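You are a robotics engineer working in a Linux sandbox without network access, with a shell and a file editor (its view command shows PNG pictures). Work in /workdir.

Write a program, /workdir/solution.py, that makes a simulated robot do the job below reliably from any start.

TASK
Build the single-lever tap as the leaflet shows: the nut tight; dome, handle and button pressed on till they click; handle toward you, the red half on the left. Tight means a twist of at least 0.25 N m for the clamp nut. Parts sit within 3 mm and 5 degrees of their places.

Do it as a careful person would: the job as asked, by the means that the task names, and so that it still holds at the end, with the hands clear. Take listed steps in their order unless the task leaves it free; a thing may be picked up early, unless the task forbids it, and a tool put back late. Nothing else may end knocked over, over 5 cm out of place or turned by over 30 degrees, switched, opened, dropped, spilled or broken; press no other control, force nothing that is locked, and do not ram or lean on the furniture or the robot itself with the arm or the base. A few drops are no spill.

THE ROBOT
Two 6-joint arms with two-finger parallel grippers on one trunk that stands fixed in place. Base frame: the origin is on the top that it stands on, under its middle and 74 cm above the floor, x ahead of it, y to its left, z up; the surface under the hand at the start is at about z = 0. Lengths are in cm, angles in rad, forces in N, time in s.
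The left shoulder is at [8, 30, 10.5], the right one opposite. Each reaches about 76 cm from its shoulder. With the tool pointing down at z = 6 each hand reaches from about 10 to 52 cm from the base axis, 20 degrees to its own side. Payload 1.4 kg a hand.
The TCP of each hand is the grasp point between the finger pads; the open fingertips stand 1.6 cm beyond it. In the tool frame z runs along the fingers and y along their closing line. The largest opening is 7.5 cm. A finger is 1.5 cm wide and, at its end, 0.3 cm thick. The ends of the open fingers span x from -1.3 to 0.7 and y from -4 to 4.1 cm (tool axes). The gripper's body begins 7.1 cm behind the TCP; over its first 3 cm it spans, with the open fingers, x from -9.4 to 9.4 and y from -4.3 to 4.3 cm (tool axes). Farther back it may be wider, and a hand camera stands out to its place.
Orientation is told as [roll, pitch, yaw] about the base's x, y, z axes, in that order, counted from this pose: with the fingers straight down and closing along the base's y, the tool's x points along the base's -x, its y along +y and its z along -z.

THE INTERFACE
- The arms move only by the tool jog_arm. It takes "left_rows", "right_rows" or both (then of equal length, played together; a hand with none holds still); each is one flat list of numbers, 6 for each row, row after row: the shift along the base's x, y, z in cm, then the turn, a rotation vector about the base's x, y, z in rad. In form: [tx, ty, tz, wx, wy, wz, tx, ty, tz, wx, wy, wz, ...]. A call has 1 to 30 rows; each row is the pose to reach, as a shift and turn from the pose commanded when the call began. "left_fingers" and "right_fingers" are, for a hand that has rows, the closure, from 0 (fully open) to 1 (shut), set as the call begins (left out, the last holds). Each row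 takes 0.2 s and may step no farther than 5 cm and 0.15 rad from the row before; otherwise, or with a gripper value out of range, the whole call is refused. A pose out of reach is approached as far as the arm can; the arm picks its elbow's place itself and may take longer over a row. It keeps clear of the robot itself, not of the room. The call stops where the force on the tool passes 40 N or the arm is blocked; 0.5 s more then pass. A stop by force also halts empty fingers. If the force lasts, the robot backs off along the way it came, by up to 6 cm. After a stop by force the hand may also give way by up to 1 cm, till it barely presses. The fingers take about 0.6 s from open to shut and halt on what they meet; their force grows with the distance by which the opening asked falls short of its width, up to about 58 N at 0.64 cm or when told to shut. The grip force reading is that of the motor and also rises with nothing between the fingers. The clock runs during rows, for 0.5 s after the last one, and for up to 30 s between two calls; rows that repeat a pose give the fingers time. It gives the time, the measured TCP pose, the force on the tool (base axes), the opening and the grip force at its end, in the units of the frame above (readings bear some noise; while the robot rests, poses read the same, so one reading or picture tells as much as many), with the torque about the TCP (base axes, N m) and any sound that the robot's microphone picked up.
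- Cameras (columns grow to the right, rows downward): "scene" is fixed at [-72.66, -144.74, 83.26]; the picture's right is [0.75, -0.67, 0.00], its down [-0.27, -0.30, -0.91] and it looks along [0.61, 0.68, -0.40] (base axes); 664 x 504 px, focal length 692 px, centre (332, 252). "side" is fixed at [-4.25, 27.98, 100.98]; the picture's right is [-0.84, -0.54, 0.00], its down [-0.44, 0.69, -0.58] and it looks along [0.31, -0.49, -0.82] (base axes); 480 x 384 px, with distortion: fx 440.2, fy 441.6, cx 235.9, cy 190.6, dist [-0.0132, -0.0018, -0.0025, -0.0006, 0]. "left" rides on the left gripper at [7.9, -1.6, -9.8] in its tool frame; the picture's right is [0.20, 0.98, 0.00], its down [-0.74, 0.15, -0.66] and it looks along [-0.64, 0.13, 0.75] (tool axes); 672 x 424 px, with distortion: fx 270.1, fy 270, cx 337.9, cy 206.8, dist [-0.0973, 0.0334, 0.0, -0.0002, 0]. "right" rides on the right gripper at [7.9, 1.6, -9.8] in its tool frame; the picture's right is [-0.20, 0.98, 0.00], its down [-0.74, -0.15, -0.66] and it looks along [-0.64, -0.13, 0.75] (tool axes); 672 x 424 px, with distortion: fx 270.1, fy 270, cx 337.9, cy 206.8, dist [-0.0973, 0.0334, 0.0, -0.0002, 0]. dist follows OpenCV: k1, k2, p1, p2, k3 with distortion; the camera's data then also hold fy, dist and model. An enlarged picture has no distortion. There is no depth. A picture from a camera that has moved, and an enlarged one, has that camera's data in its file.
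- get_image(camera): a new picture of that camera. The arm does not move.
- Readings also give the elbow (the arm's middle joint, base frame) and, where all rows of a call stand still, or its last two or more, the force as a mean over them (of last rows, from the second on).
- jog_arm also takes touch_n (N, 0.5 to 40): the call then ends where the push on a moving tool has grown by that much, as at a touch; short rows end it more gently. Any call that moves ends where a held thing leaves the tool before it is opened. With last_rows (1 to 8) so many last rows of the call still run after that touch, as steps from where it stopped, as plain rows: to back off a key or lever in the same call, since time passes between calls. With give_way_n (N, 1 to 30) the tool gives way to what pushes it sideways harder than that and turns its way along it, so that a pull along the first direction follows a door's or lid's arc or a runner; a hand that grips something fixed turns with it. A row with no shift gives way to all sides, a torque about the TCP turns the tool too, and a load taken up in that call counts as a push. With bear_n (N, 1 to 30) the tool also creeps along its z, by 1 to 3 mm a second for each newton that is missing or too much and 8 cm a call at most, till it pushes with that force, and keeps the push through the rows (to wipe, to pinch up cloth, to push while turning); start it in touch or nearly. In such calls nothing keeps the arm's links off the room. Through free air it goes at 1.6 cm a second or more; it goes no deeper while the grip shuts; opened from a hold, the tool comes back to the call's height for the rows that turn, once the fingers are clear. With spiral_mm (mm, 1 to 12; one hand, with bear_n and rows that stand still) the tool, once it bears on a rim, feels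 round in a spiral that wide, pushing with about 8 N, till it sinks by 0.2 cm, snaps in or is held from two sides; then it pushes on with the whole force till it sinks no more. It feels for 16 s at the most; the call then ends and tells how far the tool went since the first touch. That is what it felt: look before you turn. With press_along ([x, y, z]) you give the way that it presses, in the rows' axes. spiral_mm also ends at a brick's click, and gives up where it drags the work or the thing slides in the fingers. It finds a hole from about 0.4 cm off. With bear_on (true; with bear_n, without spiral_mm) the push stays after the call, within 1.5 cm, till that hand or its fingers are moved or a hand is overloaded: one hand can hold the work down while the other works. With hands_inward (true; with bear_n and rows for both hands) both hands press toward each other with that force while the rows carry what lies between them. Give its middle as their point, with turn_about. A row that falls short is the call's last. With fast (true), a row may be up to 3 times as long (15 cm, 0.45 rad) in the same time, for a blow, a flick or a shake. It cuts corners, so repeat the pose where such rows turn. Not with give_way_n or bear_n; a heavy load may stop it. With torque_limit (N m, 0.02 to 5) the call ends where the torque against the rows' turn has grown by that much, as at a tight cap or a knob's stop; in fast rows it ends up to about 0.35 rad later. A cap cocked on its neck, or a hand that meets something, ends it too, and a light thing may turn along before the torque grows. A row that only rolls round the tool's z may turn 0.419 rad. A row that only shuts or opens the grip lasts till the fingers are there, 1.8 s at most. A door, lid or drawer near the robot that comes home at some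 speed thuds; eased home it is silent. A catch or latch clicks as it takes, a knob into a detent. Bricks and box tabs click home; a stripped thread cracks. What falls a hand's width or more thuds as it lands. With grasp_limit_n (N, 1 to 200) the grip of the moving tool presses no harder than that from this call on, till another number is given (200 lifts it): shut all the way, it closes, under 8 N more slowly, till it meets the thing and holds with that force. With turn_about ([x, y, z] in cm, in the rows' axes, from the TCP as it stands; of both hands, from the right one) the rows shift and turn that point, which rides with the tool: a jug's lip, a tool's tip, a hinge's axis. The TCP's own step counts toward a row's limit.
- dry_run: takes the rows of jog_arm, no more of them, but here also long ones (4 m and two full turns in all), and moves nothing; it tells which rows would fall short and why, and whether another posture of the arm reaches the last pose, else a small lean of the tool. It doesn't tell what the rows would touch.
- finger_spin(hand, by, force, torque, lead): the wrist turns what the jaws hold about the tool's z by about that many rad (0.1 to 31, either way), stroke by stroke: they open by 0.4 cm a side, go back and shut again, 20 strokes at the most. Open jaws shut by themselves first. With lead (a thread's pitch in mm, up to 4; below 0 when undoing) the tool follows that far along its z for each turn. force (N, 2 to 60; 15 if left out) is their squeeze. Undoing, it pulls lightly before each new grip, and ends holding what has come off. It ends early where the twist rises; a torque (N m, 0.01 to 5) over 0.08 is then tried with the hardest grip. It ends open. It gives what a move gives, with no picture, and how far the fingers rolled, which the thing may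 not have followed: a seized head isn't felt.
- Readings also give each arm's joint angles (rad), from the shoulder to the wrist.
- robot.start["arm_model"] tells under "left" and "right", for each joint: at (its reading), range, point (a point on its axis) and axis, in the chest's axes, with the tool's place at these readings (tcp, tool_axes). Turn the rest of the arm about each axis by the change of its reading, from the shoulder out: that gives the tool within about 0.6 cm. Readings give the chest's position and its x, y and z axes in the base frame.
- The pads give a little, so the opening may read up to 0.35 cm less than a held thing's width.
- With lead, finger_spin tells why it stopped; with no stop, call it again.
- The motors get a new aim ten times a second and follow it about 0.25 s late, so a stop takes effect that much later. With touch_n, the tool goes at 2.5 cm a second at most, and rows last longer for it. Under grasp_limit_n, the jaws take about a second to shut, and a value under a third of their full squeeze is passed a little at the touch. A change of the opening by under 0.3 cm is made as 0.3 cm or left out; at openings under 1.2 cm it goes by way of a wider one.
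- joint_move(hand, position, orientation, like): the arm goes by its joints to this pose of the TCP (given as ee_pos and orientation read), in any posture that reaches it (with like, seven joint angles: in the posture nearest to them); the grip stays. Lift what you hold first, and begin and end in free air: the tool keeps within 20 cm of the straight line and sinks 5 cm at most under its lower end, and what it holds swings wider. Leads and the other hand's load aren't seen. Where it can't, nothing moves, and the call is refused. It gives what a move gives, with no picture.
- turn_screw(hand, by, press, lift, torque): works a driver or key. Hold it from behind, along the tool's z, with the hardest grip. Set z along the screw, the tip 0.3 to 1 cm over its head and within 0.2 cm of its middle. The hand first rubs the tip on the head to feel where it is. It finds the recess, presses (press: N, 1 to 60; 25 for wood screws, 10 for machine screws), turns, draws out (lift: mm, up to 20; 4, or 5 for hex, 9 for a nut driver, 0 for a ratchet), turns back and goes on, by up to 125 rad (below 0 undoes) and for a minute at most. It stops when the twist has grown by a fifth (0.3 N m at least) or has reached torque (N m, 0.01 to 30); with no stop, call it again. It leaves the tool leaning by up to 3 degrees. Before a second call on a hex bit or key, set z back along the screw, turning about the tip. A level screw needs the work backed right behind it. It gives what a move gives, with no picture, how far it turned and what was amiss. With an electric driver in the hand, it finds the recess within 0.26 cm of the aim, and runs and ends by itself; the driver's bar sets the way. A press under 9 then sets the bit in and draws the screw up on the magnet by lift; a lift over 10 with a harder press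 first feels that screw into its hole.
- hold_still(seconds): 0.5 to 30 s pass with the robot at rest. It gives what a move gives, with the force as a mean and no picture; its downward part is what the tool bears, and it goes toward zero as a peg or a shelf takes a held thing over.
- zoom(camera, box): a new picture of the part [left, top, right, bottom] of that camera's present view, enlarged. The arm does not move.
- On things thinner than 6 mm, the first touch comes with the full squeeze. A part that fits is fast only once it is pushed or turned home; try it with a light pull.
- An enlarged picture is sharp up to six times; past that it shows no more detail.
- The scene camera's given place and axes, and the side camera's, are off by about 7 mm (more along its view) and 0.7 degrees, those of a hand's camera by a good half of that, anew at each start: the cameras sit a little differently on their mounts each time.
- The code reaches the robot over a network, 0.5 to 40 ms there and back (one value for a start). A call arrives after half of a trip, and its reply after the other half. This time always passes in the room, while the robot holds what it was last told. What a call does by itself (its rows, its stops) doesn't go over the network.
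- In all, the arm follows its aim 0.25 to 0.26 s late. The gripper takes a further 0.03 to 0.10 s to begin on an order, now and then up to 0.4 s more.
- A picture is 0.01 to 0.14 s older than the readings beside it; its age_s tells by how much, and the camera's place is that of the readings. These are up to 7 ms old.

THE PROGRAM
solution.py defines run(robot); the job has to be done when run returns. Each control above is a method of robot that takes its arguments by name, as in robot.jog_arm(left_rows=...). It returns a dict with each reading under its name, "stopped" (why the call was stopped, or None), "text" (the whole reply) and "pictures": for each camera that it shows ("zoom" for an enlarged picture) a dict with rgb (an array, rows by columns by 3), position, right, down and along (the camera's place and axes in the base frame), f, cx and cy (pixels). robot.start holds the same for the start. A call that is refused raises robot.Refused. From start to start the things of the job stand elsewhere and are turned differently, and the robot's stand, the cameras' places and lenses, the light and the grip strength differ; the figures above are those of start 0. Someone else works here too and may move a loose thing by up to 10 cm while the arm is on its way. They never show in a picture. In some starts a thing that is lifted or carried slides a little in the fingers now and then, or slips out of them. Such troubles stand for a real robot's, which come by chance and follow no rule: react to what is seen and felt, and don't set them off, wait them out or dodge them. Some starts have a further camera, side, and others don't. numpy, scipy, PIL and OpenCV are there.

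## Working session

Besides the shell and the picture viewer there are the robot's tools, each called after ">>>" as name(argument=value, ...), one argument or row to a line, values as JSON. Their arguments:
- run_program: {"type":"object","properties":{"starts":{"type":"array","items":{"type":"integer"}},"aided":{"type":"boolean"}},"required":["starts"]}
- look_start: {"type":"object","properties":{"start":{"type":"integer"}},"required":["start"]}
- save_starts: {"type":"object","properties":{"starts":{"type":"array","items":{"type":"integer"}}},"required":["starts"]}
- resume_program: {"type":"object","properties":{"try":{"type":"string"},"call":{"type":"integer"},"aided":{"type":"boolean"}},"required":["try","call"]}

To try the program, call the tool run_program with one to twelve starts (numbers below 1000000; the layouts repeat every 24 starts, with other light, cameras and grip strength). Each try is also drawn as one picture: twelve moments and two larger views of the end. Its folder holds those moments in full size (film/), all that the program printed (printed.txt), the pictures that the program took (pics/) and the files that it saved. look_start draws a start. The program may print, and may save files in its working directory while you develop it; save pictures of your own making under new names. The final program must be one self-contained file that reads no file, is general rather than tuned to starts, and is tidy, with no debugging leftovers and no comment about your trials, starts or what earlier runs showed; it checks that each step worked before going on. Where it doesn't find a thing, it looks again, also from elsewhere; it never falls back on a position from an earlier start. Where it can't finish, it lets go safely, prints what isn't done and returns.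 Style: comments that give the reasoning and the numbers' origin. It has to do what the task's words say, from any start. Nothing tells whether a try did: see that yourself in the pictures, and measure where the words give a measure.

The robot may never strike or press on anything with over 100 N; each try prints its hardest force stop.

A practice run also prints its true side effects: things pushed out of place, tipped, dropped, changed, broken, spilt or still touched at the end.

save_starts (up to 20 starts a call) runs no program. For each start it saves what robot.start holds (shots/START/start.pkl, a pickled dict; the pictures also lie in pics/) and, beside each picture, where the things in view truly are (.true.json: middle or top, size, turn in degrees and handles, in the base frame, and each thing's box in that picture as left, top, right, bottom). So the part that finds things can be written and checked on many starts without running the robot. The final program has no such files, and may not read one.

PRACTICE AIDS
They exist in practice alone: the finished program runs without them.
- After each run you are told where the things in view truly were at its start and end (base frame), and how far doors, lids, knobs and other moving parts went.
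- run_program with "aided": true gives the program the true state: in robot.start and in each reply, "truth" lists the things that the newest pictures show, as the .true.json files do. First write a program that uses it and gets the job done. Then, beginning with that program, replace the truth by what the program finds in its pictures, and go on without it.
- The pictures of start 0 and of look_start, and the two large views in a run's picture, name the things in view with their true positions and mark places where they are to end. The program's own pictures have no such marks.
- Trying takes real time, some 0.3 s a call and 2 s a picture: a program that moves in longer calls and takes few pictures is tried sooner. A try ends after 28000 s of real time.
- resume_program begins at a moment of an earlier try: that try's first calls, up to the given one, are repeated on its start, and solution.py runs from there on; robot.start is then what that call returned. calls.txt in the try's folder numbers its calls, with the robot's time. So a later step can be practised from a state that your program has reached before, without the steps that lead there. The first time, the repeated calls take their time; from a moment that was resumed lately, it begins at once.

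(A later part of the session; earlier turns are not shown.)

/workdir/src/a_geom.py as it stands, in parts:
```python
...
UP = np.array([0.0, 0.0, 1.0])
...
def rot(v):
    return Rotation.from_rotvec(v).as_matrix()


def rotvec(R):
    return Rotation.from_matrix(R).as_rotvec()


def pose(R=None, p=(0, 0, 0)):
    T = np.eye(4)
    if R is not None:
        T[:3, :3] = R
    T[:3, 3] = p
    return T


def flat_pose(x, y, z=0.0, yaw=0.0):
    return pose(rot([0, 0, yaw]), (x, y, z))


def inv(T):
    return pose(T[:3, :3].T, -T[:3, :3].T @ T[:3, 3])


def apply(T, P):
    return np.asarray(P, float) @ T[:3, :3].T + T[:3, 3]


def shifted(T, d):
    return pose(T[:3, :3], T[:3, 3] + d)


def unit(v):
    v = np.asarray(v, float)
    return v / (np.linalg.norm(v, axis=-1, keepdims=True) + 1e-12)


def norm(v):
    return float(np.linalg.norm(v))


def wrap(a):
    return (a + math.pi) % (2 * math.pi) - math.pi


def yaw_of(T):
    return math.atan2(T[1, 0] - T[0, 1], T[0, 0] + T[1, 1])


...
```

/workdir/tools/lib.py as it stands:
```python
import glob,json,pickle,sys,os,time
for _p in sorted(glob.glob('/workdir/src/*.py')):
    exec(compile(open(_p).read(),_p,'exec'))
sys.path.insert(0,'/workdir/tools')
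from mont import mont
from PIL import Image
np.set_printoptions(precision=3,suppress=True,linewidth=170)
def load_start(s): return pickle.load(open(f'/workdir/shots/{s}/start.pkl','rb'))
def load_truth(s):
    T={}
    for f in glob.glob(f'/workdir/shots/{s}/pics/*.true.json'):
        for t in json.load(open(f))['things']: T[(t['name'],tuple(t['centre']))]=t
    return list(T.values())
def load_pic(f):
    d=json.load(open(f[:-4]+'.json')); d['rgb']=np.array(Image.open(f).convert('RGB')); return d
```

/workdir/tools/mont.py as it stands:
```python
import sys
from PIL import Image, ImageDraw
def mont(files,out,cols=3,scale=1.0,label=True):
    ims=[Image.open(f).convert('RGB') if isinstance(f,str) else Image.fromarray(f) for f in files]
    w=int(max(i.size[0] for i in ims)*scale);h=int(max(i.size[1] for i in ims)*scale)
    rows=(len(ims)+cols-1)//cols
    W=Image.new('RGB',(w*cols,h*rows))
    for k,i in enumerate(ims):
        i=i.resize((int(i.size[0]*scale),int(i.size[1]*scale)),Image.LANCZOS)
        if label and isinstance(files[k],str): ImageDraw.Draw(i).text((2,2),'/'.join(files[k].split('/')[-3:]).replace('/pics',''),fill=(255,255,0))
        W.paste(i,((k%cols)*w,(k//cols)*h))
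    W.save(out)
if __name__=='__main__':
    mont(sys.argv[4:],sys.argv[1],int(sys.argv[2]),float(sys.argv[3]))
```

View /tmp/m.png

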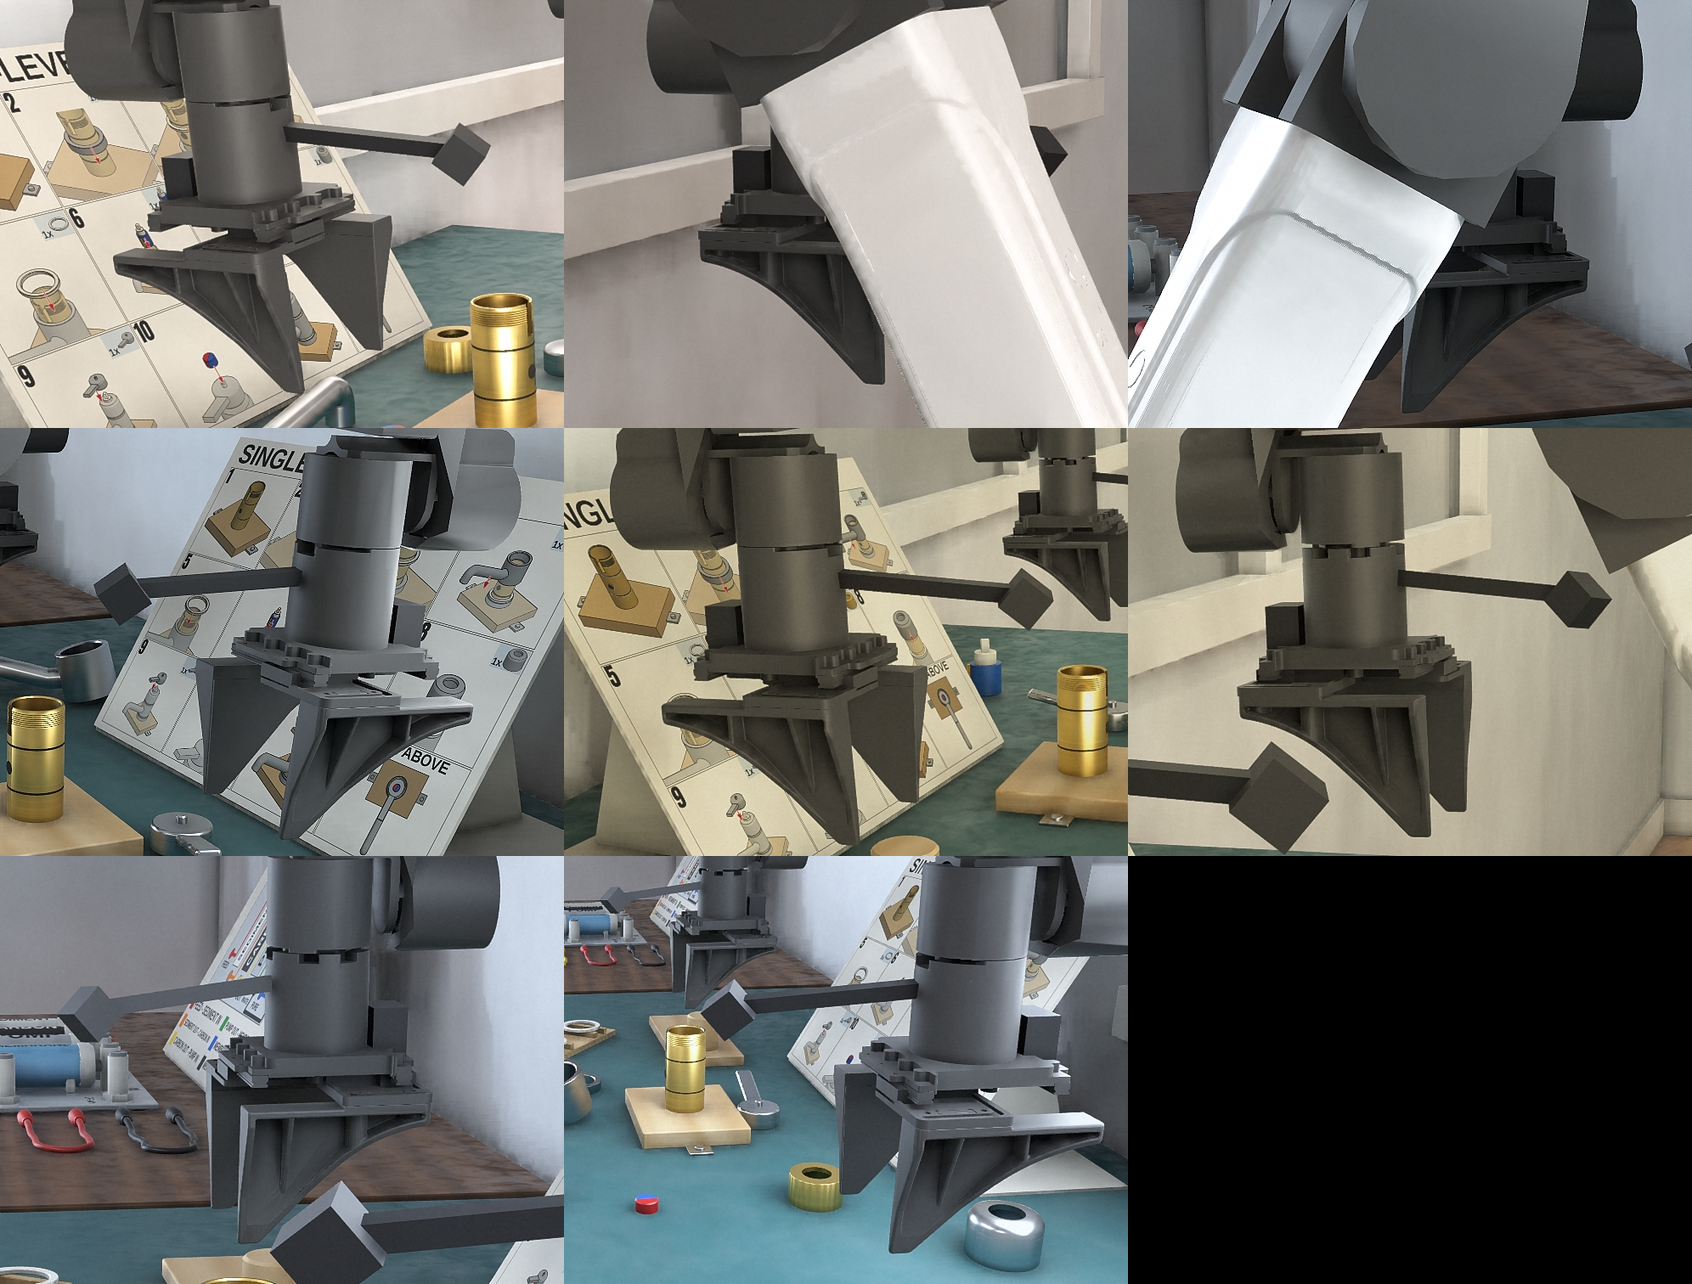

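```bash
cd /workdir; cat > /tmp/t.py <<'E'
exec(open('/workdir/tools/lib.py').read())
def rect(f,c,half,zr,S,dirv=None):
    P=pickle.load(open(f,'rb'))[0]; e=np.array(P['position'])
    d=unit(np.cross(np.array(c)-e,UP)) if dirv is None else dirv
    xs=np.arange(-half,half,1/S); zs=np.arange(zr[1],zr[0],-1/S)
    X=np.array([c[0],c[1],0])+xs[None,:,None]*d+zs[:,None,None]*UP
    C=(X-e)@np.array([P['right'],P['down'],P['along']]).T
    u=P['cx']+P['f']*C[...,0]/C[...,2]; v=P['cy']+P['f']*C[...,1]/C[...,2]
    im=cv2.remap(P['rgb'],u.astype('f4'),v.astype('f4'),cv2.INTER_CUBIC)
    for x in range(-int(half),int(half)+1):
        for z in range(int(zr[0]),int(zr[1])+1):
            cv2.circle(im,(int((x+half)*S),int((zr[1]-z)*S)),1,(255,0,255),-1)
    return im
ims=[]
for s,n,k in [(10,'tapcartridge','tap cartridge'),(19,'tapcartridge','tap cartridge'),(10,'domecover','dome cover'),(10,'clampnut','clamp nut'),(10,'taphandle','tap handle'),(19,'taphandle','tap handle'),(1,'basering','base ring'),(10,'redandbluebutton','red and blue button')]:
    t=[t for t in load_truth(s) if t['name']==k][0]
    ims.append(rect(glob.glob(f'runs/007_start{s}/z*_{n}.pkl')[0],t['centre'],4.5,(-2,7),50))
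mont(ims,'/tmp/m.png',4,1)
L=lambda f:pickle.load(open(f,'rb'))[0]['rgb']
mont([L(glob.glob(f'runs/007_start{s}/z*_{n}.pkl')[0]) for s,n in [(1,'tapspout'),(16,'tapspout'),(19,'tapspout'),(1,'pegboard'),(1,'ribbedboard'),(10,'single*')]],'/tmp/m2.png',3,.85)
E
python3 /tmp/t.py
```

```text
(no output)
```

View /tmp/m.png

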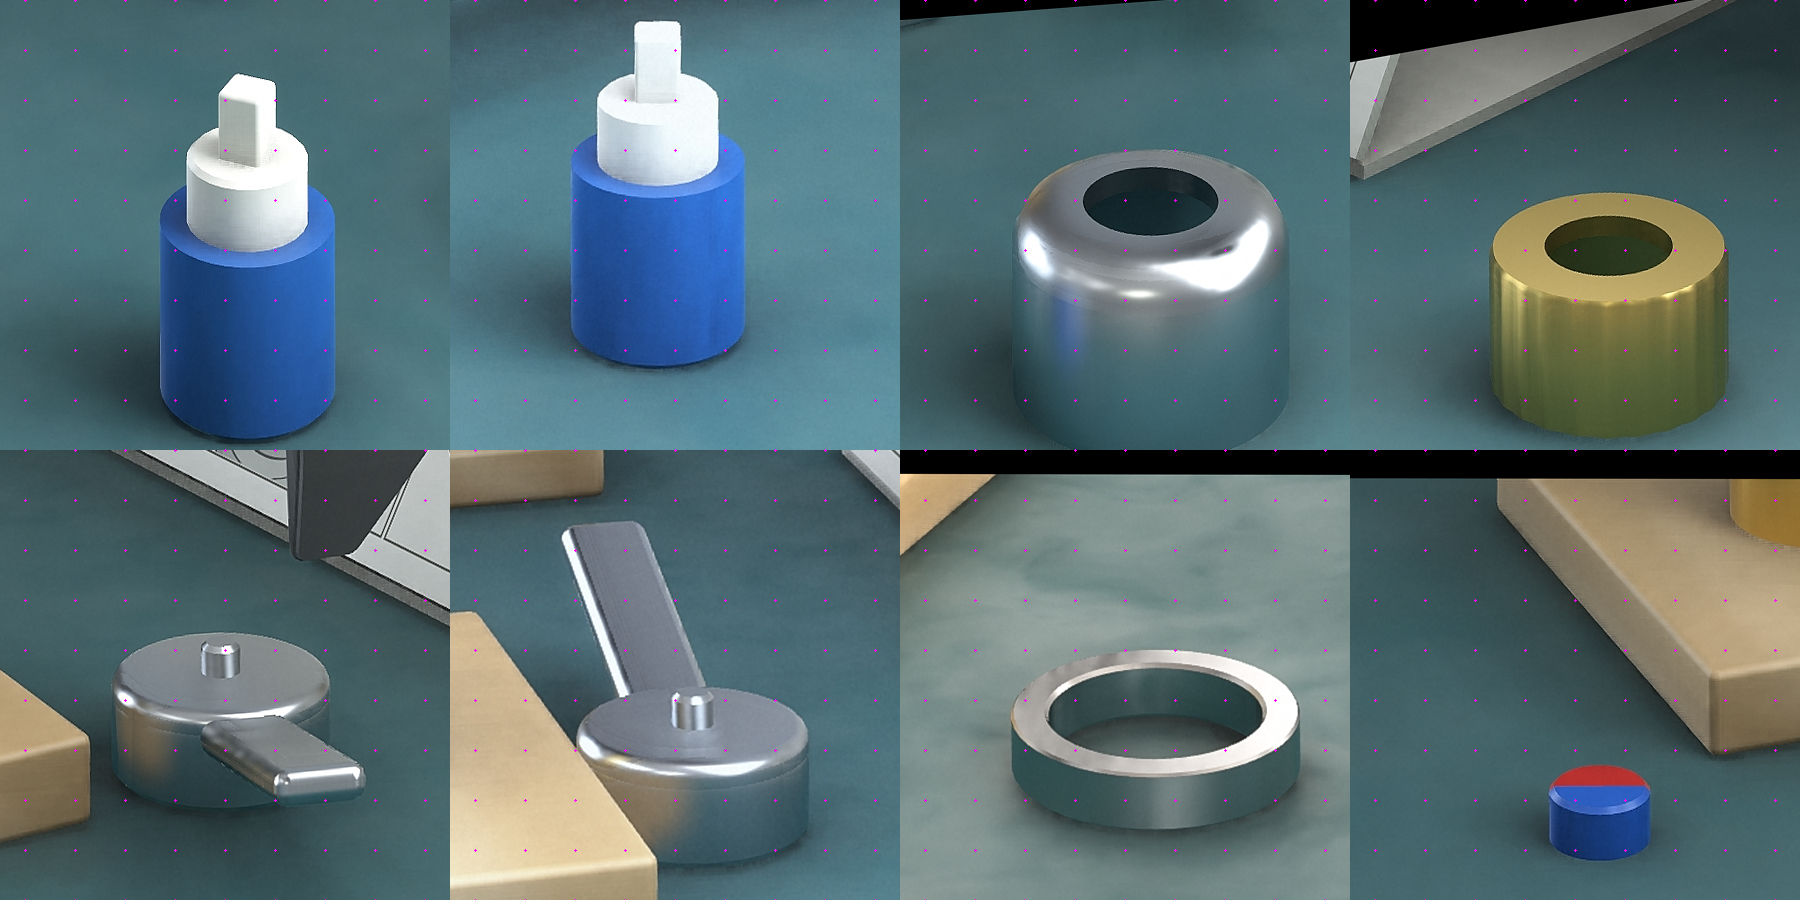

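View /tmp/m2.png

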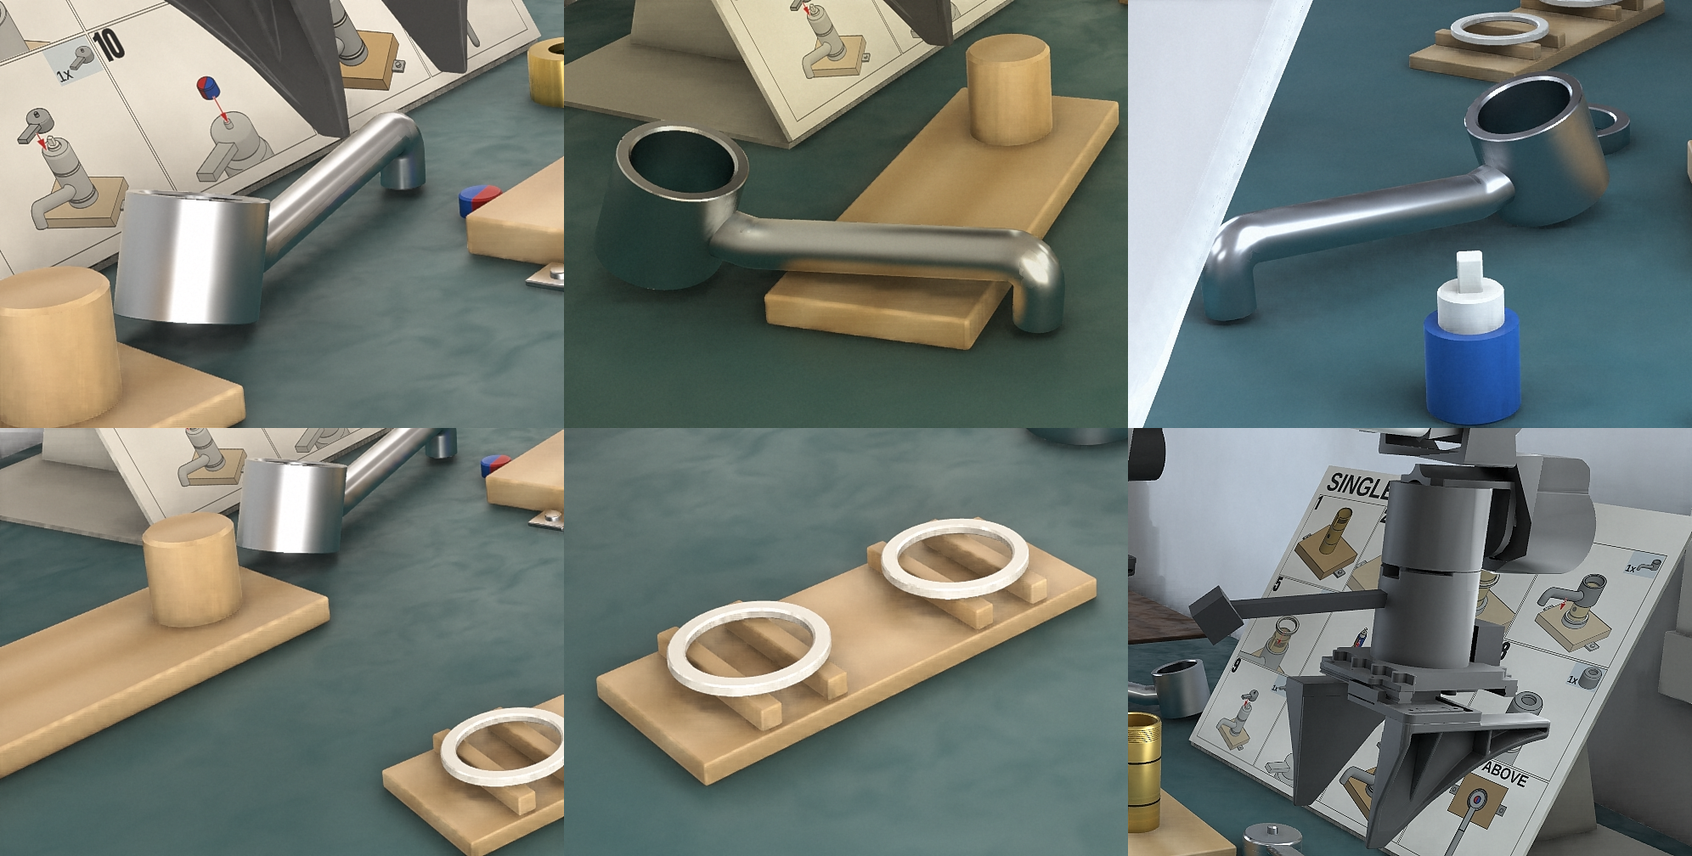

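```bash
cd /workdir; cat > src/b_mesh.py <<'E'
# --------------------------------------------------------------------- meshes
# A piece is (vertices, quads, material of each quad). A face of HIDDEN material lies inside
# another piece and gives no edge.
HIDDEN, CHROME, BRASS, WOOD, WHITE, BLUE, RED, YELLOW, BLACK, PAPER = range(10)


def loft(rings, materials):
    """Skin over closed outlines; they run upward along the outside, anticlockwise."""
    n = len(rings[0])
    materials = np.broadcast_to(materials, (len(rings) - 1,)) if np.ndim(materials) < 2 else materials
    quads, mats = [], []
    for k in range(len(rings) - 1):
        for i in range(n):
            j = (i + 1) % n
            quads.append((k * n + i, k * n + j, k * n + n + j, k * n + n + i))
            mats.append(materials[k][i] if np.ndim(materials) == 2 else materials[k])
    return np.concatenate(rings), np.array(quads), np.array(mats)


def lathe(profile, materials, n=48):
    a = np.arange(n) * 2 * math.pi / n
    return loft([np.stack([max(r, 1e-3) * np.cos(a), max(r, 1e-3) * np.sin(a), 0 * a + z], 1)
                 for r, z in profile], materials)


def washer(inner, outer, height, bevel_in, bevel_out, material, n=48):
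    return lathe([(inner, 0), (outer, 0), (outer, height - bevel_out), (outer - bevel_out, height),
                  (inner + bevel_in, height), (inner, height - bevel_in), (inner, 0)], material, n)


def block(lo, hi, material, bevel=0.0):
    def outline(z, inset):
        (x0, y0), (x1, y1) = np.add(lo[:2], inset), np.subtract(hi[:2], inset)
        b = max(min(bevel, (x1 - x0) / 2, (y1 - y0) / 2), 1e-4)
        if not bevel:
            return np.array([(x0, y0, z), (x1, y0, z), (x1, y1, z), (x0, y1, z)])
        return np.array([(x0 + b, y0, z), (x1 - b, y0, z), (x1, y0 + b, z), (x1, y1 - b, z),
                         (x1 - b, y1, z), (x0 + b, y1, z), (x0, y1 - b, z), (x0, y0 + b, z)])

    def middle(z):
        return outline(z, 0) * [1e-3, 1e-3, 1] + np.append(np.add(lo[:2], hi[:2]) / 2, 0)
    rings = [outline(lo[2], 0), outline(hi[2], 0)]
    if bevel:
        rings = [outline(lo[2], bevel), outline(lo[2] + bevel, 0), outline(hi[2] - bevel, 0),
                 outline(hi[2], bevel)]
    return loft([middle(lo[2])] + rings + [middle(hi[2])], material)


def pipe(path, radius, material, n=24):
    """Round tube along a path of (x, z) points, closed at its far end."""
    path = np.array(path, float)
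    along = unit(np.gradient(path, axis=0))
    steps = unit(np.diff(path, axis=0))
    along[1:-1] = unit(steps[1:] + steps[:-1])
    a = np.arange(n) * 2 * math.pi / n
    rings = [np.array([x, 0, z]) + radius * (np.outer(np.cos(a), [tz, 0, -tx]) + np.outer(np.sin(a), [0, 1, 0]))
             for (x, z), (tx, tz) in zip(path, along)]
    rings.append(rings[-1].mean(0) + 1e-3 * (rings[-1] - rings[-1].mean(0)))
    return loft(rings, material)


def moved(piece, T):
    return apply(T, piece[0]), piece[1], piece[2]


class Shape:
    """A mesh that knows which of its edges show in a picture: outlines, creases, colour borders."""

    def __init__(self, *pieces):
        starts = np.cumsum([0] + [len(p[0]) for p in pieces])
        self.vertices = V = np.concatenate([p[0] for p in pieces])
        self.quads = Q = np.concatenate([p[1] + s for p, s in zip(pieces, starts)])
        self.material = np.concatenate([p[2] for p in pieces])
        cross = np.cross(V[Q[:, 2]] - V[Q[:, 0]], V[Q[:, 3]] - V[Q[:, 1]])
        self.normals, self.centres = unit(cross), V[Q].mean(1)
        self.areas = np.linalg.norm(cross, axis=1) / 2
        # Vertices that coincide within one piece are one vertex, so closed profiles close.
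        piece_of = np.repeat(np.arange(len(pieces)), np.diff(starts))
        _, same = np.unique(np.c_[piece_of, np.round(V * 1e5)], axis=0, return_inverse=True)
        same, open_edges, edges = same.ravel(), {}, []
        for f, quad in enumerate(Q.tolist()):
            for a, b in zip(quad, quad[1:] + quad[:1]):
                other = open_edges.pop((same[b], same[a]), None)
                if other is None:
                    open_edges[same[a], same[b]] = f
                else:
                    edges.append((a, b, f, other))
        E = np.array(edges)
        E = E[(self.material[E[:, 2:]] != HIDDEN).all(1)]
        self.edges, self.edge_faces = E[:, :2], E[:, 2:]
        bend = (self.normals[E[:, 2]] * self.normals[E[:, 3]]).sum(1)
        self.painted = self.material[E[:, 2]] != self.material[E[:, 3]]
        self.creased = bend < math.cos(math.radians(35))
        self.middle = (V.min(0) + V.max(0)) / 2
        self.radius = float(np.linalg.norm(V - self.middle, axis=1).max())

    def facing(self, eye):
        return ((eye - self.centres) * self.normals).sum(1) > 0

    def surface_points(self, spacing):
        """Points strewn over the faces, about `spacing` apart, with their faces."""
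        total = np.cumsum(self.areas * (self.material != HIDDEN))
        count = max(int(total[-1] / spacing ** 2), 8)
        face = np.searchsorted(total, (np.arange(count) + 0.5) * total[-1] / count)
        # Steps by the plastic number fill a square evenly without any randomness.
        s, t = ((0.5 + np.outer([0.7548777, 0.5698403], np.arange(count))) % 1)[..., None]
        a, b, c, d = self.vertices[self.quads[face]].transpose(1, 0, 2)
        return (a * (1 - s) + b * s) * (1 - t) + (d * (1 - s) + c * s) * t, face
E
cat > src/d_vision.py <<'E'
# --------------------------------------------------------------------- vision
class View:
    """A picture without distortion, and the pose of its camera."""

    def __init__(self, picture, T=None):
        rgb, self.f = picture["rgb"], float(picture["f"])
        self.centre = np.array([picture["cx"], picture["cy"]], float) - 0.5
        if picture.get("dist") is not None:
            K = np.array([[self.f, 0, self.centre[0]], [0, picture.get("fy", self.f), self.centre[1]], [0, 0, 1]])
            square = K.copy()
            square[1, 1] = self.f
            rgb = cv2.undistort(rgb, K, np.array(picture["dist"], float), None, square)
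        self.rgb = rgb
        self.size = np.array(rgb.shape[1::-1])
        self.smooth = cv2.GaussianBlur(rgb.astype(np.float32), (0, 0), 0.7)
        axes = np.array([picture["right"], picture["down"], picture["along"]], float).T
        self.T = pose(Rotation.from_matrix(axes).as_matrix(), picture["position"]) if T is None else T
        self.blockers = []
        self._responses = None

    @property
    def eye(self):
        return self.T[:3, 3]

    def pixels(self, C):
        return self.centre + self.f * C[..., :2] / np.maximum(C[..., 2:], 0.3)

    def project(self, P):
        return self.pixels(apply(inv(self.T), P))

    def rays(self, uv):
        x = (np.asarray(uv, float) - self.centre) / self.f
        return unit(np.concatenate([x, np.ones_like(x[..., :1])], -1)) @ self.T[:3, :3].T

    def on_level(self, uv, z):
        d = self.rays(uv)
        return self.eye + d * ((z - self.eye[2]) / np.minimum(d[..., 2:], -1e-3))

    def inside(self, uv, margin=2):
        return ((uv >= margin) & (uv <= self.size - 1 - margin)).all(-1)

    def sample(self, uv):
        uv = np.asarray(uv, np.float32)
        flat = cv2.remap(self.smooth, uv.reshape(len(uv), -1, 2), None, cv2.INTER_LINEAR,
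                         borderMode=cv2.BORDER_REPLICATE)
        return flat.reshape(uv.shape[:-1] + (3,))

    def hidden(self, C, bodies):
        """Which points (camera axes) lie behind a face of one of the (shape, pose) bodies."""
        out = np.zeros(len(C), bool)
        if not len(C):
            return out
        x = (C[:, :2] / C[:, 2:]).astype(np.float32)
        for shape, T in bodies:
            A = inv(self.T) @ T
            front = shape.facing(inv(A)[:3, 3])
            corners = apply(A, shape.vertices)[shape.quads[front]]
            normals = shape.normals[front] @ A[:3, :3].T
            q = (corners[..., :2] / np.maximum(corners[..., 2:], 0.05)).astype(np.float32)
            lo, hi = q.min(1), q.max(1)
            near = (lo < x.max(0)).all(1) & (hi > x.min(0)).all(1) & (corners[..., 2].min(1) > 0.05)
            q, lo, hi, corners, normals = q[near], lo[near], hi[near], corners[near], normals[near]
            i, f = np.nonzero((x[:, None, 0] >= lo[:, 0]) & (x[:, None, 0] <= hi[:, 0])
                              & (x[:, None, 1] >= lo[:, 1]) & (x[:, None, 1] <= hi[:, 1]))
            side, to = (np.roll(q, -1, 1) - q)[f], x[i, None] - q[f]
            within = (side[..., 0] * to[..., 1] - side[..., 1] * to[..., 0] <= 1e-9).all(1)
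            i, f = i[within], f[within]
            share = (normals[f] * corners[f].mean(1)).sum(1) / np.minimum((normals[f] * C[i]).sum(1), -1e-9)
            out[i[(1 - share) * C[i, 2] > 0.08]] = True
        return out

    def edge_points(self, shape, T, spacing, others=(), clip=True):
        """Points on the shape's edges that should show, about `spacing` pixels apart."""
        A = inv(self.T) @ T
        front = shape.facing(inv(A)[:3, 3])[shape.edge_faces]
        contour = front[:, 0] != front[:, 1]
        edge = np.nonzero(contour | (front[:, 0] & (shape.creased | shape.painted)))[0]
        ends = apply(A, shape.vertices[shape.edges[edge]])
        ahead = ends[..., 2].min(1) > 1.0
        edge, ends = edge[ahead], ends[ahead]
        uv = self.pixels(ends)
        length = np.minimum(np.linalg.norm(uv[:, 1] - uv[:, 0], axis=1), 3000)
        total = np.concatenate([[0], np.cumsum(length)])
        at = np.arange(spacing / 2, total[-1], spacing)
        k = np.searchsorted(total, at) - 1
        t = ((at - total[k]) / length[k])[:, None]
        C = ends[k, 0] * (1 - t) + ends[k, 1] * t
        keep = self.inside(self.pixels(C), 3) if clip else np.ones(len(C), bool)
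        keep[keep] = ~self.hidden(C[keep], [(shape, T), *others])
        own = int(keep.sum())
        if clip:
            keep[keep] = ~self.hidden(C[keep], self.blockers)
        k, t, C = k[keep], t[keep], C[keep]
        e = edge[k]
        d = unit(uv[k, 1] - uv[k, 0])
        # Normals point away from the face that shows, which is outward at an outline.
        normal = np.stack([-d[:, 1], d[:, 0]], 1) * np.where(front[e, 0], 1, -1)[:, None]
        face = np.where(front[e, 0], shape.edge_faces[e, 0], shape.edge_faces[e, 1])
        return dict(P=apply(inv(A), C), uv=self.pixels(C), normal=normal, edge=e, t=t, own=own,
                    material=shape.material[face], strong=contour[e] | shape.painted[e])

    def edge_strength(self, uv, normal, reach):
        """Colour step across each edge point, at offsets of -reach to reach pixels."""
        offsets = np.arange(-2 * reach - 2, 2 * reach + 3) / 2
        along = np.stack([-normal[:, 1], normal[:, 0]], 1)
        line = uv[:, None] + offsets[None, :, None] * normal[:, None]
        colour = sum(self.sample(line + k * along[:, None]) for k in (-1.5, 0, 1.5)) / 3
        step = np.linalg.norm(colour[:, 3:] - colour[:, :-3], axis=2) / 1.5
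        return (offsets[3:] + offsets[:-3]) / 2, step


def nearest_edges(view, uv, normal, reach):
    """For each point the offset of the likeliest edge within reach, and how clear it is (0..1)."""
    offsets, step = view.edge_strength(uv, normal, reach)
    peak = (step[:, 1:-1] >= step[:, :-2]) & (step[:, 1:-1] > step[:, 2:])
    # Steps under about 2 grey levels a pixel are grain; over about 12 they are all alike.
    clear = np.clip((step[:, 1:-1] - 1.5) / (step[:, 1:-1] + 6.0), 0, 1) * peak
    k = (clear * np.exp(-0.5 * (offsets[1:-1] / (0.7 * reach)) ** 2)).argmax(1)
    i = np.arange(len(uv))
    a, b, c = step[i, k], step[i, k + 1], step[i, k + 2]
    return offsets[k + 1] + 0.25 * (a - c) / np.minimum(a - 2 * b + c, -1e-6) * peak[i, k], clear[i, k]


def pixel_jacobian(view, W, normal, pivot):
    """How far world points move along their normals in the picture, for a shift and a turn."""
    C = apply(inv(view.T), W)
    g = np.c_[normal, -(normal * C[:, :2]).sum(1) / C[:, 2]] * (view.f / C[:, 2:]) @ view.T[:3, :3].T
    return np.c_[g, np.cross(W - pivot, g)]


class Fit:
    """A fitted pose, the share of its edges that the picture bears out, and its covariance."""

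    def __init__(self, T, score=0.0, count=0, covariance=None):
        self.T, self.score, self.count, self.covariance = T, score, count, covariance


def refine(views, shape, T, shift, tilt, turn=None, reaches=(8, 5, 3, 2), others=(), prior=None):
    """Pulls a shape's edges onto those of the pictures.

    shift (cm), tilt and turn (rad) say how far the pose may lie from `prior`; turn is about the
    shape's own z.
    """
    prior = T if prior is None else prior
    axis = np.outer(prior[:3, 2], prior[:3, 2])
    stiffness = np.zeros((6, 6))
    stiffness[:3, :3] = np.diag(1 / np.broadcast_to(shift, 3) ** 2) if np.ndim(shift) < 2 else np.linalg.inv(shift)
    stiffness[3:, 3:] = (np.eye(3) - axis) / tilt ** 2 + axis / (turn or tilt) ** 2
    fit = Fit(T)
    for reach in reaches:
        matches = []
        for view in views:
            size = view.f * shape.radius / max(norm(apply(T, shape.middle) - view.eye), shape.radius)
            e = view.edge_points(shape, T, float(np.clip(size / 30, 2, 7)), others)
            if len(e["P"]) >= 8:
                offset, clear = nearest_edges(view, e["uv"], e["normal"], reach)
                matches.append((view, e, e["uv"] + offset[:, None] * e["normal"], clear))
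        if not matches:
            return Fit(T)
        for _ in range(4):
            pivot = apply(T, shape.middle)
            H = stiffness.copy()
            g = -stiffness @ np.r_[pivot - apply(prior, shape.middle), rotvec(T[:3, :3] @ prior[:3, :3].T)]
            good = total = 0
            for view, e, found, clear in matches:
                W = apply(T, e["P"])
                miss = ((found - view.project(W)) * e["normal"]).sum(1)
                weight = np.where(e["strong"], 1.0, 0.4)
                good += (weight * np.minimum(clear / 0.4, 1) * (np.abs(miss) < 1.3)).sum()
                total += weight.sum()
                # Neighbouring points err together, so each counts as good to 2 pixels only.
                w = weight * clear / (1 + (miss / (0.3 * reach)) ** 2) / 2.0 ** 2
                J = pixel_jacobian(view, W, e["normal"], pivot)
                H += J.T @ (J * w[:, None])
                g += J.T @ (w * miss)
            step = np.linalg.solve(H, g)
            R = rot(step[3:])
            T = pose(R, pivot + step[:3] - R @ pivot) @ T
        fit = Fit(T, good / total, sum(len(m[3]) for m in matches), np.linalg.inv(H))
    return fit
E
cat > /tmp/shapes0.py <<'E'
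def round_corner(r,z,ra,rb,n=5):
    return [(r-ra+ra*math.cos(a),z-rb+rb*math.sin(a)) for a in np.linspace(0,math.pi/2,n)]
def mk_ring(p,n=48): return Shape(washer(p['r'],p['R'],p['h'],p['bi'],p['bo'],CHROME,n))
def mk_glide(p,n=48): return Shape(washer(p['r'],p['R'],p['h'],p['bi'],p['bo'],WHITE,n))
def mk_nut(p,n=48): return Shape(lathe([(2.1,0),(p['R'],0),(p['R'],p['h']-p['b']),(p['R']-p['b'],p['h']),(p['r'],p['h']),(p['r'],p['h']-p['t']),(2.1,p['h']-p['t']),(2.1,0)],BRASS,n))
def mk_dome(p,n=48): return Shape(lathe([(2.45,0),(p['R'],0)]+round_corner(p['R'],p['h'],p['a'],p['b'])+[(p['r'],p['h']),(p['r'],p['h']-p['t']),(2.45,p['h']-p['t']-.5),(2.45,0)],CHROME,n))
def mk_button(p,n=48):
    m=np.where(np.arange(n)<n//2,BLUE,RED)
    return Shape(lathe([(0,0),(p['R'],0),(p['R'],p['h']-p['b']),(p['R']-p['b'],p['h']),(0,p['h'])],np.tile(m,(4,1)),n))
def mk_cart(p,n=48):
    s=p['s']
    return Shape(lathe([(0,0),(p['R'],p['z0']),(p['R'],p['h']),(p['c'],p['h']),(p['c'],p['hc']),(0,p['hc'])],[BLUE,BLUE,BLUE,WHITE,WHITE],n),
      block((-s,-s,4.5),(s,s,p['H']),WHITE,.05),block((1.6,-p['w'],p['r0']),(p['ro'],p['w'],p['r1']),YELLOW))
def mk_handle(p,n=48):
    return Shape(lathe([(0,0),(p['R'],0)]+round_corner(p['R'],p['h'],p['a'],p['a'],4)+[(p['pr'],p['h']),(p['pr'],p['ph']-p['pb']),(p['pr']-p['pb'],p['ph']),(0,p['ph'])],CHROME,n),
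      moved(block((1.5,-p['w'],-p['t']),(p['L'],p['w'],p['t']),CHROME,.1),pose(rot([0,-p['ang'],0]),(0,0,p['z']))))
def mk_spout(p,n=48):
    a=p['ang']; d=np.array([math.cos(a),math.sin(a)]); k=np.array([p['x0'],p['z0']]); e=k+d*p['L']; rb=p['rb']; c=e+rb*np.array([d[1],-d[0]])
    arc=[c+rb*np.array([-math.sin(t),math.cos(t)]) for t in np.linspace(a,-p['ea'],6)]
    end=arc[-1]+p['E']*np.array([math.cos(p['ea']),-math.sin(p['ea'])])
    return Shape(washer(p['r'],p['R'],p['h'],p['bi'],p['bo'],CHROME,n),pipe([k-d*.7]+arc+[end],p['tr'],CHROME,n//2))
def mk_tap(p,n=48):
    R=p['R'];h=p['h'];z=p['bz']
    prof=[(0,z-.5),(R,z-.5),(R,z),(R,p['o1']-p['ow']),(R+.01,p['o1']+p['ow']),(R,p['o2']-p['ow']),(R+.01,p['o2']+p['ow']),(R,h-p['bo']),(R-p['bo'],h),(p['r']+p['bi'],h),(p['r'],h-p['bi']),(p['r'],p['fl']),(0,p['fl'])]
    return Shape(lathe(prof,[HIDDEN,WOOD,BRASS,BLACK,BRASS,BLACK]+[BRASS]*6,n),block((p['x0'],-p['w'],0),(p['x1'],p['w'],z),WOOD))
def mk_pegb(p,n=48):
    return Shape(block((-11,-4.5,0),(11,4.5,p['t']),WOOD),moved(lathe([(0,1),(p['R'],1),(p['R'],p['h']),(0,p['h'])],WOOD,n),flat_pose(p['x'],0)))
MK={'basering':(mk_ring,dict(r=2.17,R=2.85,h=1.1,bi=.08,bo=.06)),
'glidering':(mk_glide,dict(r=2.17,R=2.65,h=.4,bi=.06,bo=.05)),
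'clampnut':(mk_nut,dict(R=2.37,h=2.6,b=.06,r=1.28,t=.4)),
'domecover':(mk_dome,dict(R=2.75,h=3.6,a=.9,b=.9,r=1.35,t=.4)),
'redandbluebutton':(mk_button,dict(R=1.,h=1.,b=.1)),
'tapcartridge':(mk_cart,dict(R=1.75,z0=.01,h=3.5,c=1.2,hc=4.8,s=.44,H=6.,w=.22,r0=.3,r1=3.4,ro=2.0)),
'taphandle':(mk_handle,dict(R=2.2,h=1.9,a=.3,pr=.4,ph=2.5,pb=.08,w=.75,t=.3,L=8.6,ang=.2,z=1.2)),
'tapspout':(mk_spout,dict(r=2.17,R=2.65,h=4.6,bi=.1,bo=.05,ang=.35,x0=3.,z0=2.4,L=12.5,rb=1.5,ea=1.25,E=2.,tr=1.)),
'tap':(mk_tap,dict(R=2.1,h=10.4,bz=1.8,o1=3.95,o2=7.4,ow=.08,bo=.1,bi=.08,r=1.8,fl=7.2,x0=-6.,x1=6.,w=7.5)),
}
def draw(view,bodies,im=None,col=(255,0,255),scale=1):
    im=cv2.resize(view.rgb,None,fx=scale,fy=scale,interpolation=cv2.INTER_CUBIC) if im is None else im
    for sh,T in bodies:
        e=view.edge_points(sh,T,3/scale)
        for (u,v),s in zip(e['uv'],e['strong']):
            u,v=int((u+.5)*scale),int((v+.5)*scale)
            if 0<=v<im.shape[0] and 0<=u<im.shape[1]: im[v,u]=col if s else (255,255,0)
    return im
E
cp /tmp/shapes0.py tools/shapes0.py
cat >> src/d_vision.py <<'E'


def edge_responses(view):
    """For 8 directions, how clearly an edge runs across that direction near each pixel."""
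    if view._responses is None:
        gx, gy = (cv2.Sobel(view.smooth, cv2.CV_32F, *d, scale=1 / 8) for d in ((1, 0), (0, 1)))
        xx, xy, yy = (cv2.GaussianBlur((a * b).sum(2), (0, 0), 0.8) for a, b in ((gx, gx), (gx, gy), (gy, gy)))
        size = np.sqrt(xx + yy)
        ridge = size / (cv2.dilate(size, np.ones((3, 3))) + 1e-3)
        clear = np.clip((size - 1.5) / (size + 6.0), 0, 1) * ridge ** 2
        view._responses = []
        for a in np.arange(8) * math.pi / 8:
            agree = ((xx - yy) * math.cos(2 * a) + 2 * xy * math.sin(2 * a)) / (xx + yy + 1e-3)
            response = cv2.dilate(clear * np.maximum(agree, 0) ** 2, np.ones((3, 3)))
            view._responses.append(cv2.GaussianBlur(response, (0, 0), 0.8))
    return view._responses


def slide(view, shape, T, reach, others=(), points=120):
    """Slides the shape's outline over the picture, `reach` pixels each way; gives the score map."""
    size = view.f * shape.radius / max(norm(apply(T, shape.middle) - view.eye), shape.radius)
    e = view.edge_points(shape, T, max(size * 14 / points, 1.5), others, clip=False)
    responses, n = edge_responses(view), 2 * reach + 1
    score = np.zeros((n, n), np.float32)
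    bins = np.round(np.arctan2(e["normal"][:, 1], e["normal"][:, 0]) / (math.pi / 8)).astype(int) % 8
    weights = np.where(e["strong"], 1.0, 0.4)
    for (u, v), k, w in zip((np.round(e["uv"]).astype(int) - reach).tolist(), bins.tolist(), weights.tolist()):
        patch = responses[k][max(v, 0):max(v + n, 0), max(u, 0):max(u + n, 0)]
        top, left = max(-v, 0), max(-u, 0)
        score[top:top + patch.shape[0], left:left + patch.shape[1]] += w * patch
    return score / max(weights.sum(), 1)


def best_slide(view, shape, T, reach, others=(), level=False):
    """The pose, slid across the line of sight (or over its level), that matches best."""
    score = slide(view, shape, T, reach, others)
    v, u = np.unravel_index(score.argmax(), score.shape)
    middle = apply(T, shape.middle)
    uv = view.project(middle) + (u - reach, v - reach)
    to = view.on_level(uv, middle[2]) if level else view.eye + view.rays(uv) * norm(middle - view.eye)
    return Fit(shifted(T, to - middle), float(score[v, u]))
E
cat > tools/calib.py <<'E'
exec(open('/workdir/tools/lib.py').read()); exec(open('/workdir/tools/shapes0.py').read())
def bundle(name,obs,p,free=None,reaches=(8,6,4,3,2,2),fixed=()):
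    """obs: list of [view,T,shiftcov,tilt]"""
    mk=MK[name][0]; keys=[k for k in p if k not in fixed]; p=dict(p); p0=dict(p); T0=[o[1].copy() for o in obs]
    for reach in reaches:
        sh=mk(p); dV=[(mk({**p,k:p[k]+1e-3}).vertices-sh.vertices)/1e-3 for k in keys]
        nk=len(keys); N=nk+6*len(obs); H=np.zeros((N,N)); g=np.zeros(N)
        H[:nk,:nk]=np.eye(nk)/.3**2; g[:nk]=[(p0[k]-p[k])/.3**2 for k in keys]; rms=[]
        for j,o in enumerate(obs):
            v,T=o[0],o[1]; e=v.edge_points(sh,T,3); off,cl=nearest_edges(v,e['uv'],e['normal'],reach)
            piv=apply(T,sh.middle); Jp=pixel_jacobian(v,apply(T,e['P']),e['normal'],piv)
            E=sh.edges[e['edge']]
            Jk=np.stack([((d[E[:,0]]*(1-e['t'])+d[E[:,1]]*e['t'])@T[:3,:3].T*Jp[:,:3]).sum(1) for d in dV],1)
            J=np.c_[Jk,Jp]; w=np.where(e['strong'],1,.5)*cl/(1+(off/(.4*reach))**2)/4
            ix=np.r_[:nk,nk+6*j:nk+6*j+6]; H[np.ix_(ix,ix)]+=J.T@(J*w[:,None]); g[ix]+=J.T@(w*off)
            S=np.diag([1/o[2]**2]*3+[1/o[3]**2]*2+[1/max(o[3],.05)**2]); s=slice(nk+6*j,nk+6*j+6)
            H[s,s]+=S; g[s]-=S@np.r_[piv-apply(T0[j],sh.middle),rotvec(T[:3,:3]@T0[j][:3,:3].T)]
            rms.append(round(float(((abs(off)<1)&(cl>.2)).mean()),2))
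        x=np.linalg.solve(H,g); sd=np.sqrt(np.diag(np.linalg.inv(H)))
        for i,k in enumerate(keys): p[k]+=x[i]
        for j,o in enumerate(obs):
            st=x[nk+6*j:nk+6*j+6]; piv=apply(o[1],sh.middle); R=rot(st[3:]); o[1]=pose(R,piv+st[:3]-R@piv)@o[1]
    print(name,' '.join(f'{k}={p[k]:.3f}({sd[i]*1000:.0f})' for i,k in enumerate(keys)),rms)
    return p
def crop(v,sh,T,S=300):
    im=draw(v,[(sh,T)]); uv=v.project(apply(T,sh.vertices)); lo=np.maximum(uv.min(0)-15,0).astype(int); hi=(uv.max(0)+15).astype(int)
    im=im[lo[1]:hi[1],lo[0]:hi[0]]; k=min(S/max(im.shape[:2]),1.)
    return cv2.resize(im,None,fx=k,fy=k,interpolation=cv2.INTER_AREA) if k<1 else im
def init(v,sh,Ts,reach=70,shift=1.,tilt=.01):
    f=max((best_slide(v,sh,T,reach) for T in Ts),key=lambda f:f.score)
    return refine([v],sh,f.T,shift,tilt,.1,reaches=(10,8,5,3))
E
cat > /tmp/t.py <<'E'
exec(open('/workdir/tools/calib.py').read())
ims=[]
for name in ['basering','glidering','clampnut','domecover','redandbluebutton','tapcartridge','taphandle']:
    mk,p=MK[name]; sh=mk(p); obs=[]
    for s in (1,10,16,19):
        ts=[t for t in truth_ if t['name'].replace(' ','')==name] if (truth_:=load_truth(s)) else 0
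        for f in glob.glob(f'runs/007_start{s}/z*_{name}.pkl'):
            v=View(pickle.load(open(f,'rb'))[0])
            t=min(ts,key=lambda t:norm(v.project(t['centre'])-v.size/2))
            Ts=[]
            for k in (range(4) if name in('redandbluebutton','tapcartridge','taphandle') else [0]):
                T=flat_pose(*t['centre'][:2],t['foot_top_z'][0],math.radians(t['yaw'])+k*math.pi/2); Ts.append(T@flat_pose(-3.1 if name=='taphandle' else 0,0))
            fit=init(v,sh,Ts)
            print(name,s,round(fit.score,2),round(math.degrees(wrap(yaw_of(fit.T)-math.radians(t['yaw'])))),end=' | ')
            if fit.score>.45: obs.append([v,fit.T,.8,.012])
    print(); p=bundle(name,obs,p); ims+=[crop(o[0],mk(p),o[1]) for o in obs][:4]
mont(ims,'/tmp/m.png',6,1)
E
time python3 /tmp/t.py
```

```text
basering 1 0.7 0 | basering 10 0.06 0 | basering 16 0.85 0 | basering 19 0.21 0 | 
basering r=2.137(15) R=2.888(18) h=1.044(9) bi=0.084(6) bo=0.054(5) [0.97, 0.92]
glidering 1 0.65 -1 | glidering 1 0.65 0 | glidering 10 0.7 0 | glidering 10 0.44 -1 | glidering 16 0.68 0 | glidering 16 0.68 1 | glidering 19 0.8 1 | glidering 19 0.78 6 | 
glidering r=2.116(8) R=2.707(10) h=0.349(3) bi=0.080(3) bo=0.052(3) [0.92, 0.88, 0.89, 0.93, 0.94, 0.85, 0.85]
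clampnut 1 0.74 0 | clampnut 10 0.9 1 | clampnut 16 0.93 0 | clampnut 19 0.88 0 | 
clampnut R=2.368(11) h=2.604(12) b=0.056(5) r=1.275(8) t=0.403(8) [0.72, 0.86, 0.87, 0.86]
domecover 1 0.11 -1 | domecover 10 0.75 0 | domecover 16 0.88 0 | domecover 19 0.82 -2 | 
domecover R=2.746(14) h=3.600(19) a=0.890(35) b=0.670(27) r=1.340(9) t=0.453(11) [0.86, 0.93, 0.92]
redandbluebutton 1 0.72 -91 | redandbluebutton 10 0.98 -91 | redandbluebutton 16 0.44 -180 | redandbluebutton 19 0.98 90 | 
redandbluebutton R=0.999(8) h=1.002(11) b=0.101(7) [0.75, 0.98, 0.97]
tapcartridge 1 0.8 -92 | tapcartridge 10 0.72 -92 | tapcartridge 16 0.77 -178 | tapcartridge 19 0.79 -92 | 
tapcartridge R=1.748(8) z0=0.054(120) h=3.494(118) c=1.213(6) hc=4.717(118) s=0.450(4) H=6.112(118) w=0.221(16) r0=0.255(126) r1=3.409(129) ro=2.028(110) [0.9, 0.85, 0.8, 0.79]
taphandle 1 0.67 -91 | taphandle 10 0.7 -90 | taphandle 16 0.49 1 | taphandle 19 0.78 -90 | 
taphandle R=2.240(11) h=1.855(19) a=0.285(39) pr=0.399(9) ph=2.458(17) pb=0.107(16) w=0.735(7) t=0.301(7) L=8.599(96) ang=0.210(5) z=1.109(27) [0.63, 0.73, 0.35, 0.72]
real	0m4.352s
user	0m3.729s
sys	0m0.363s
```

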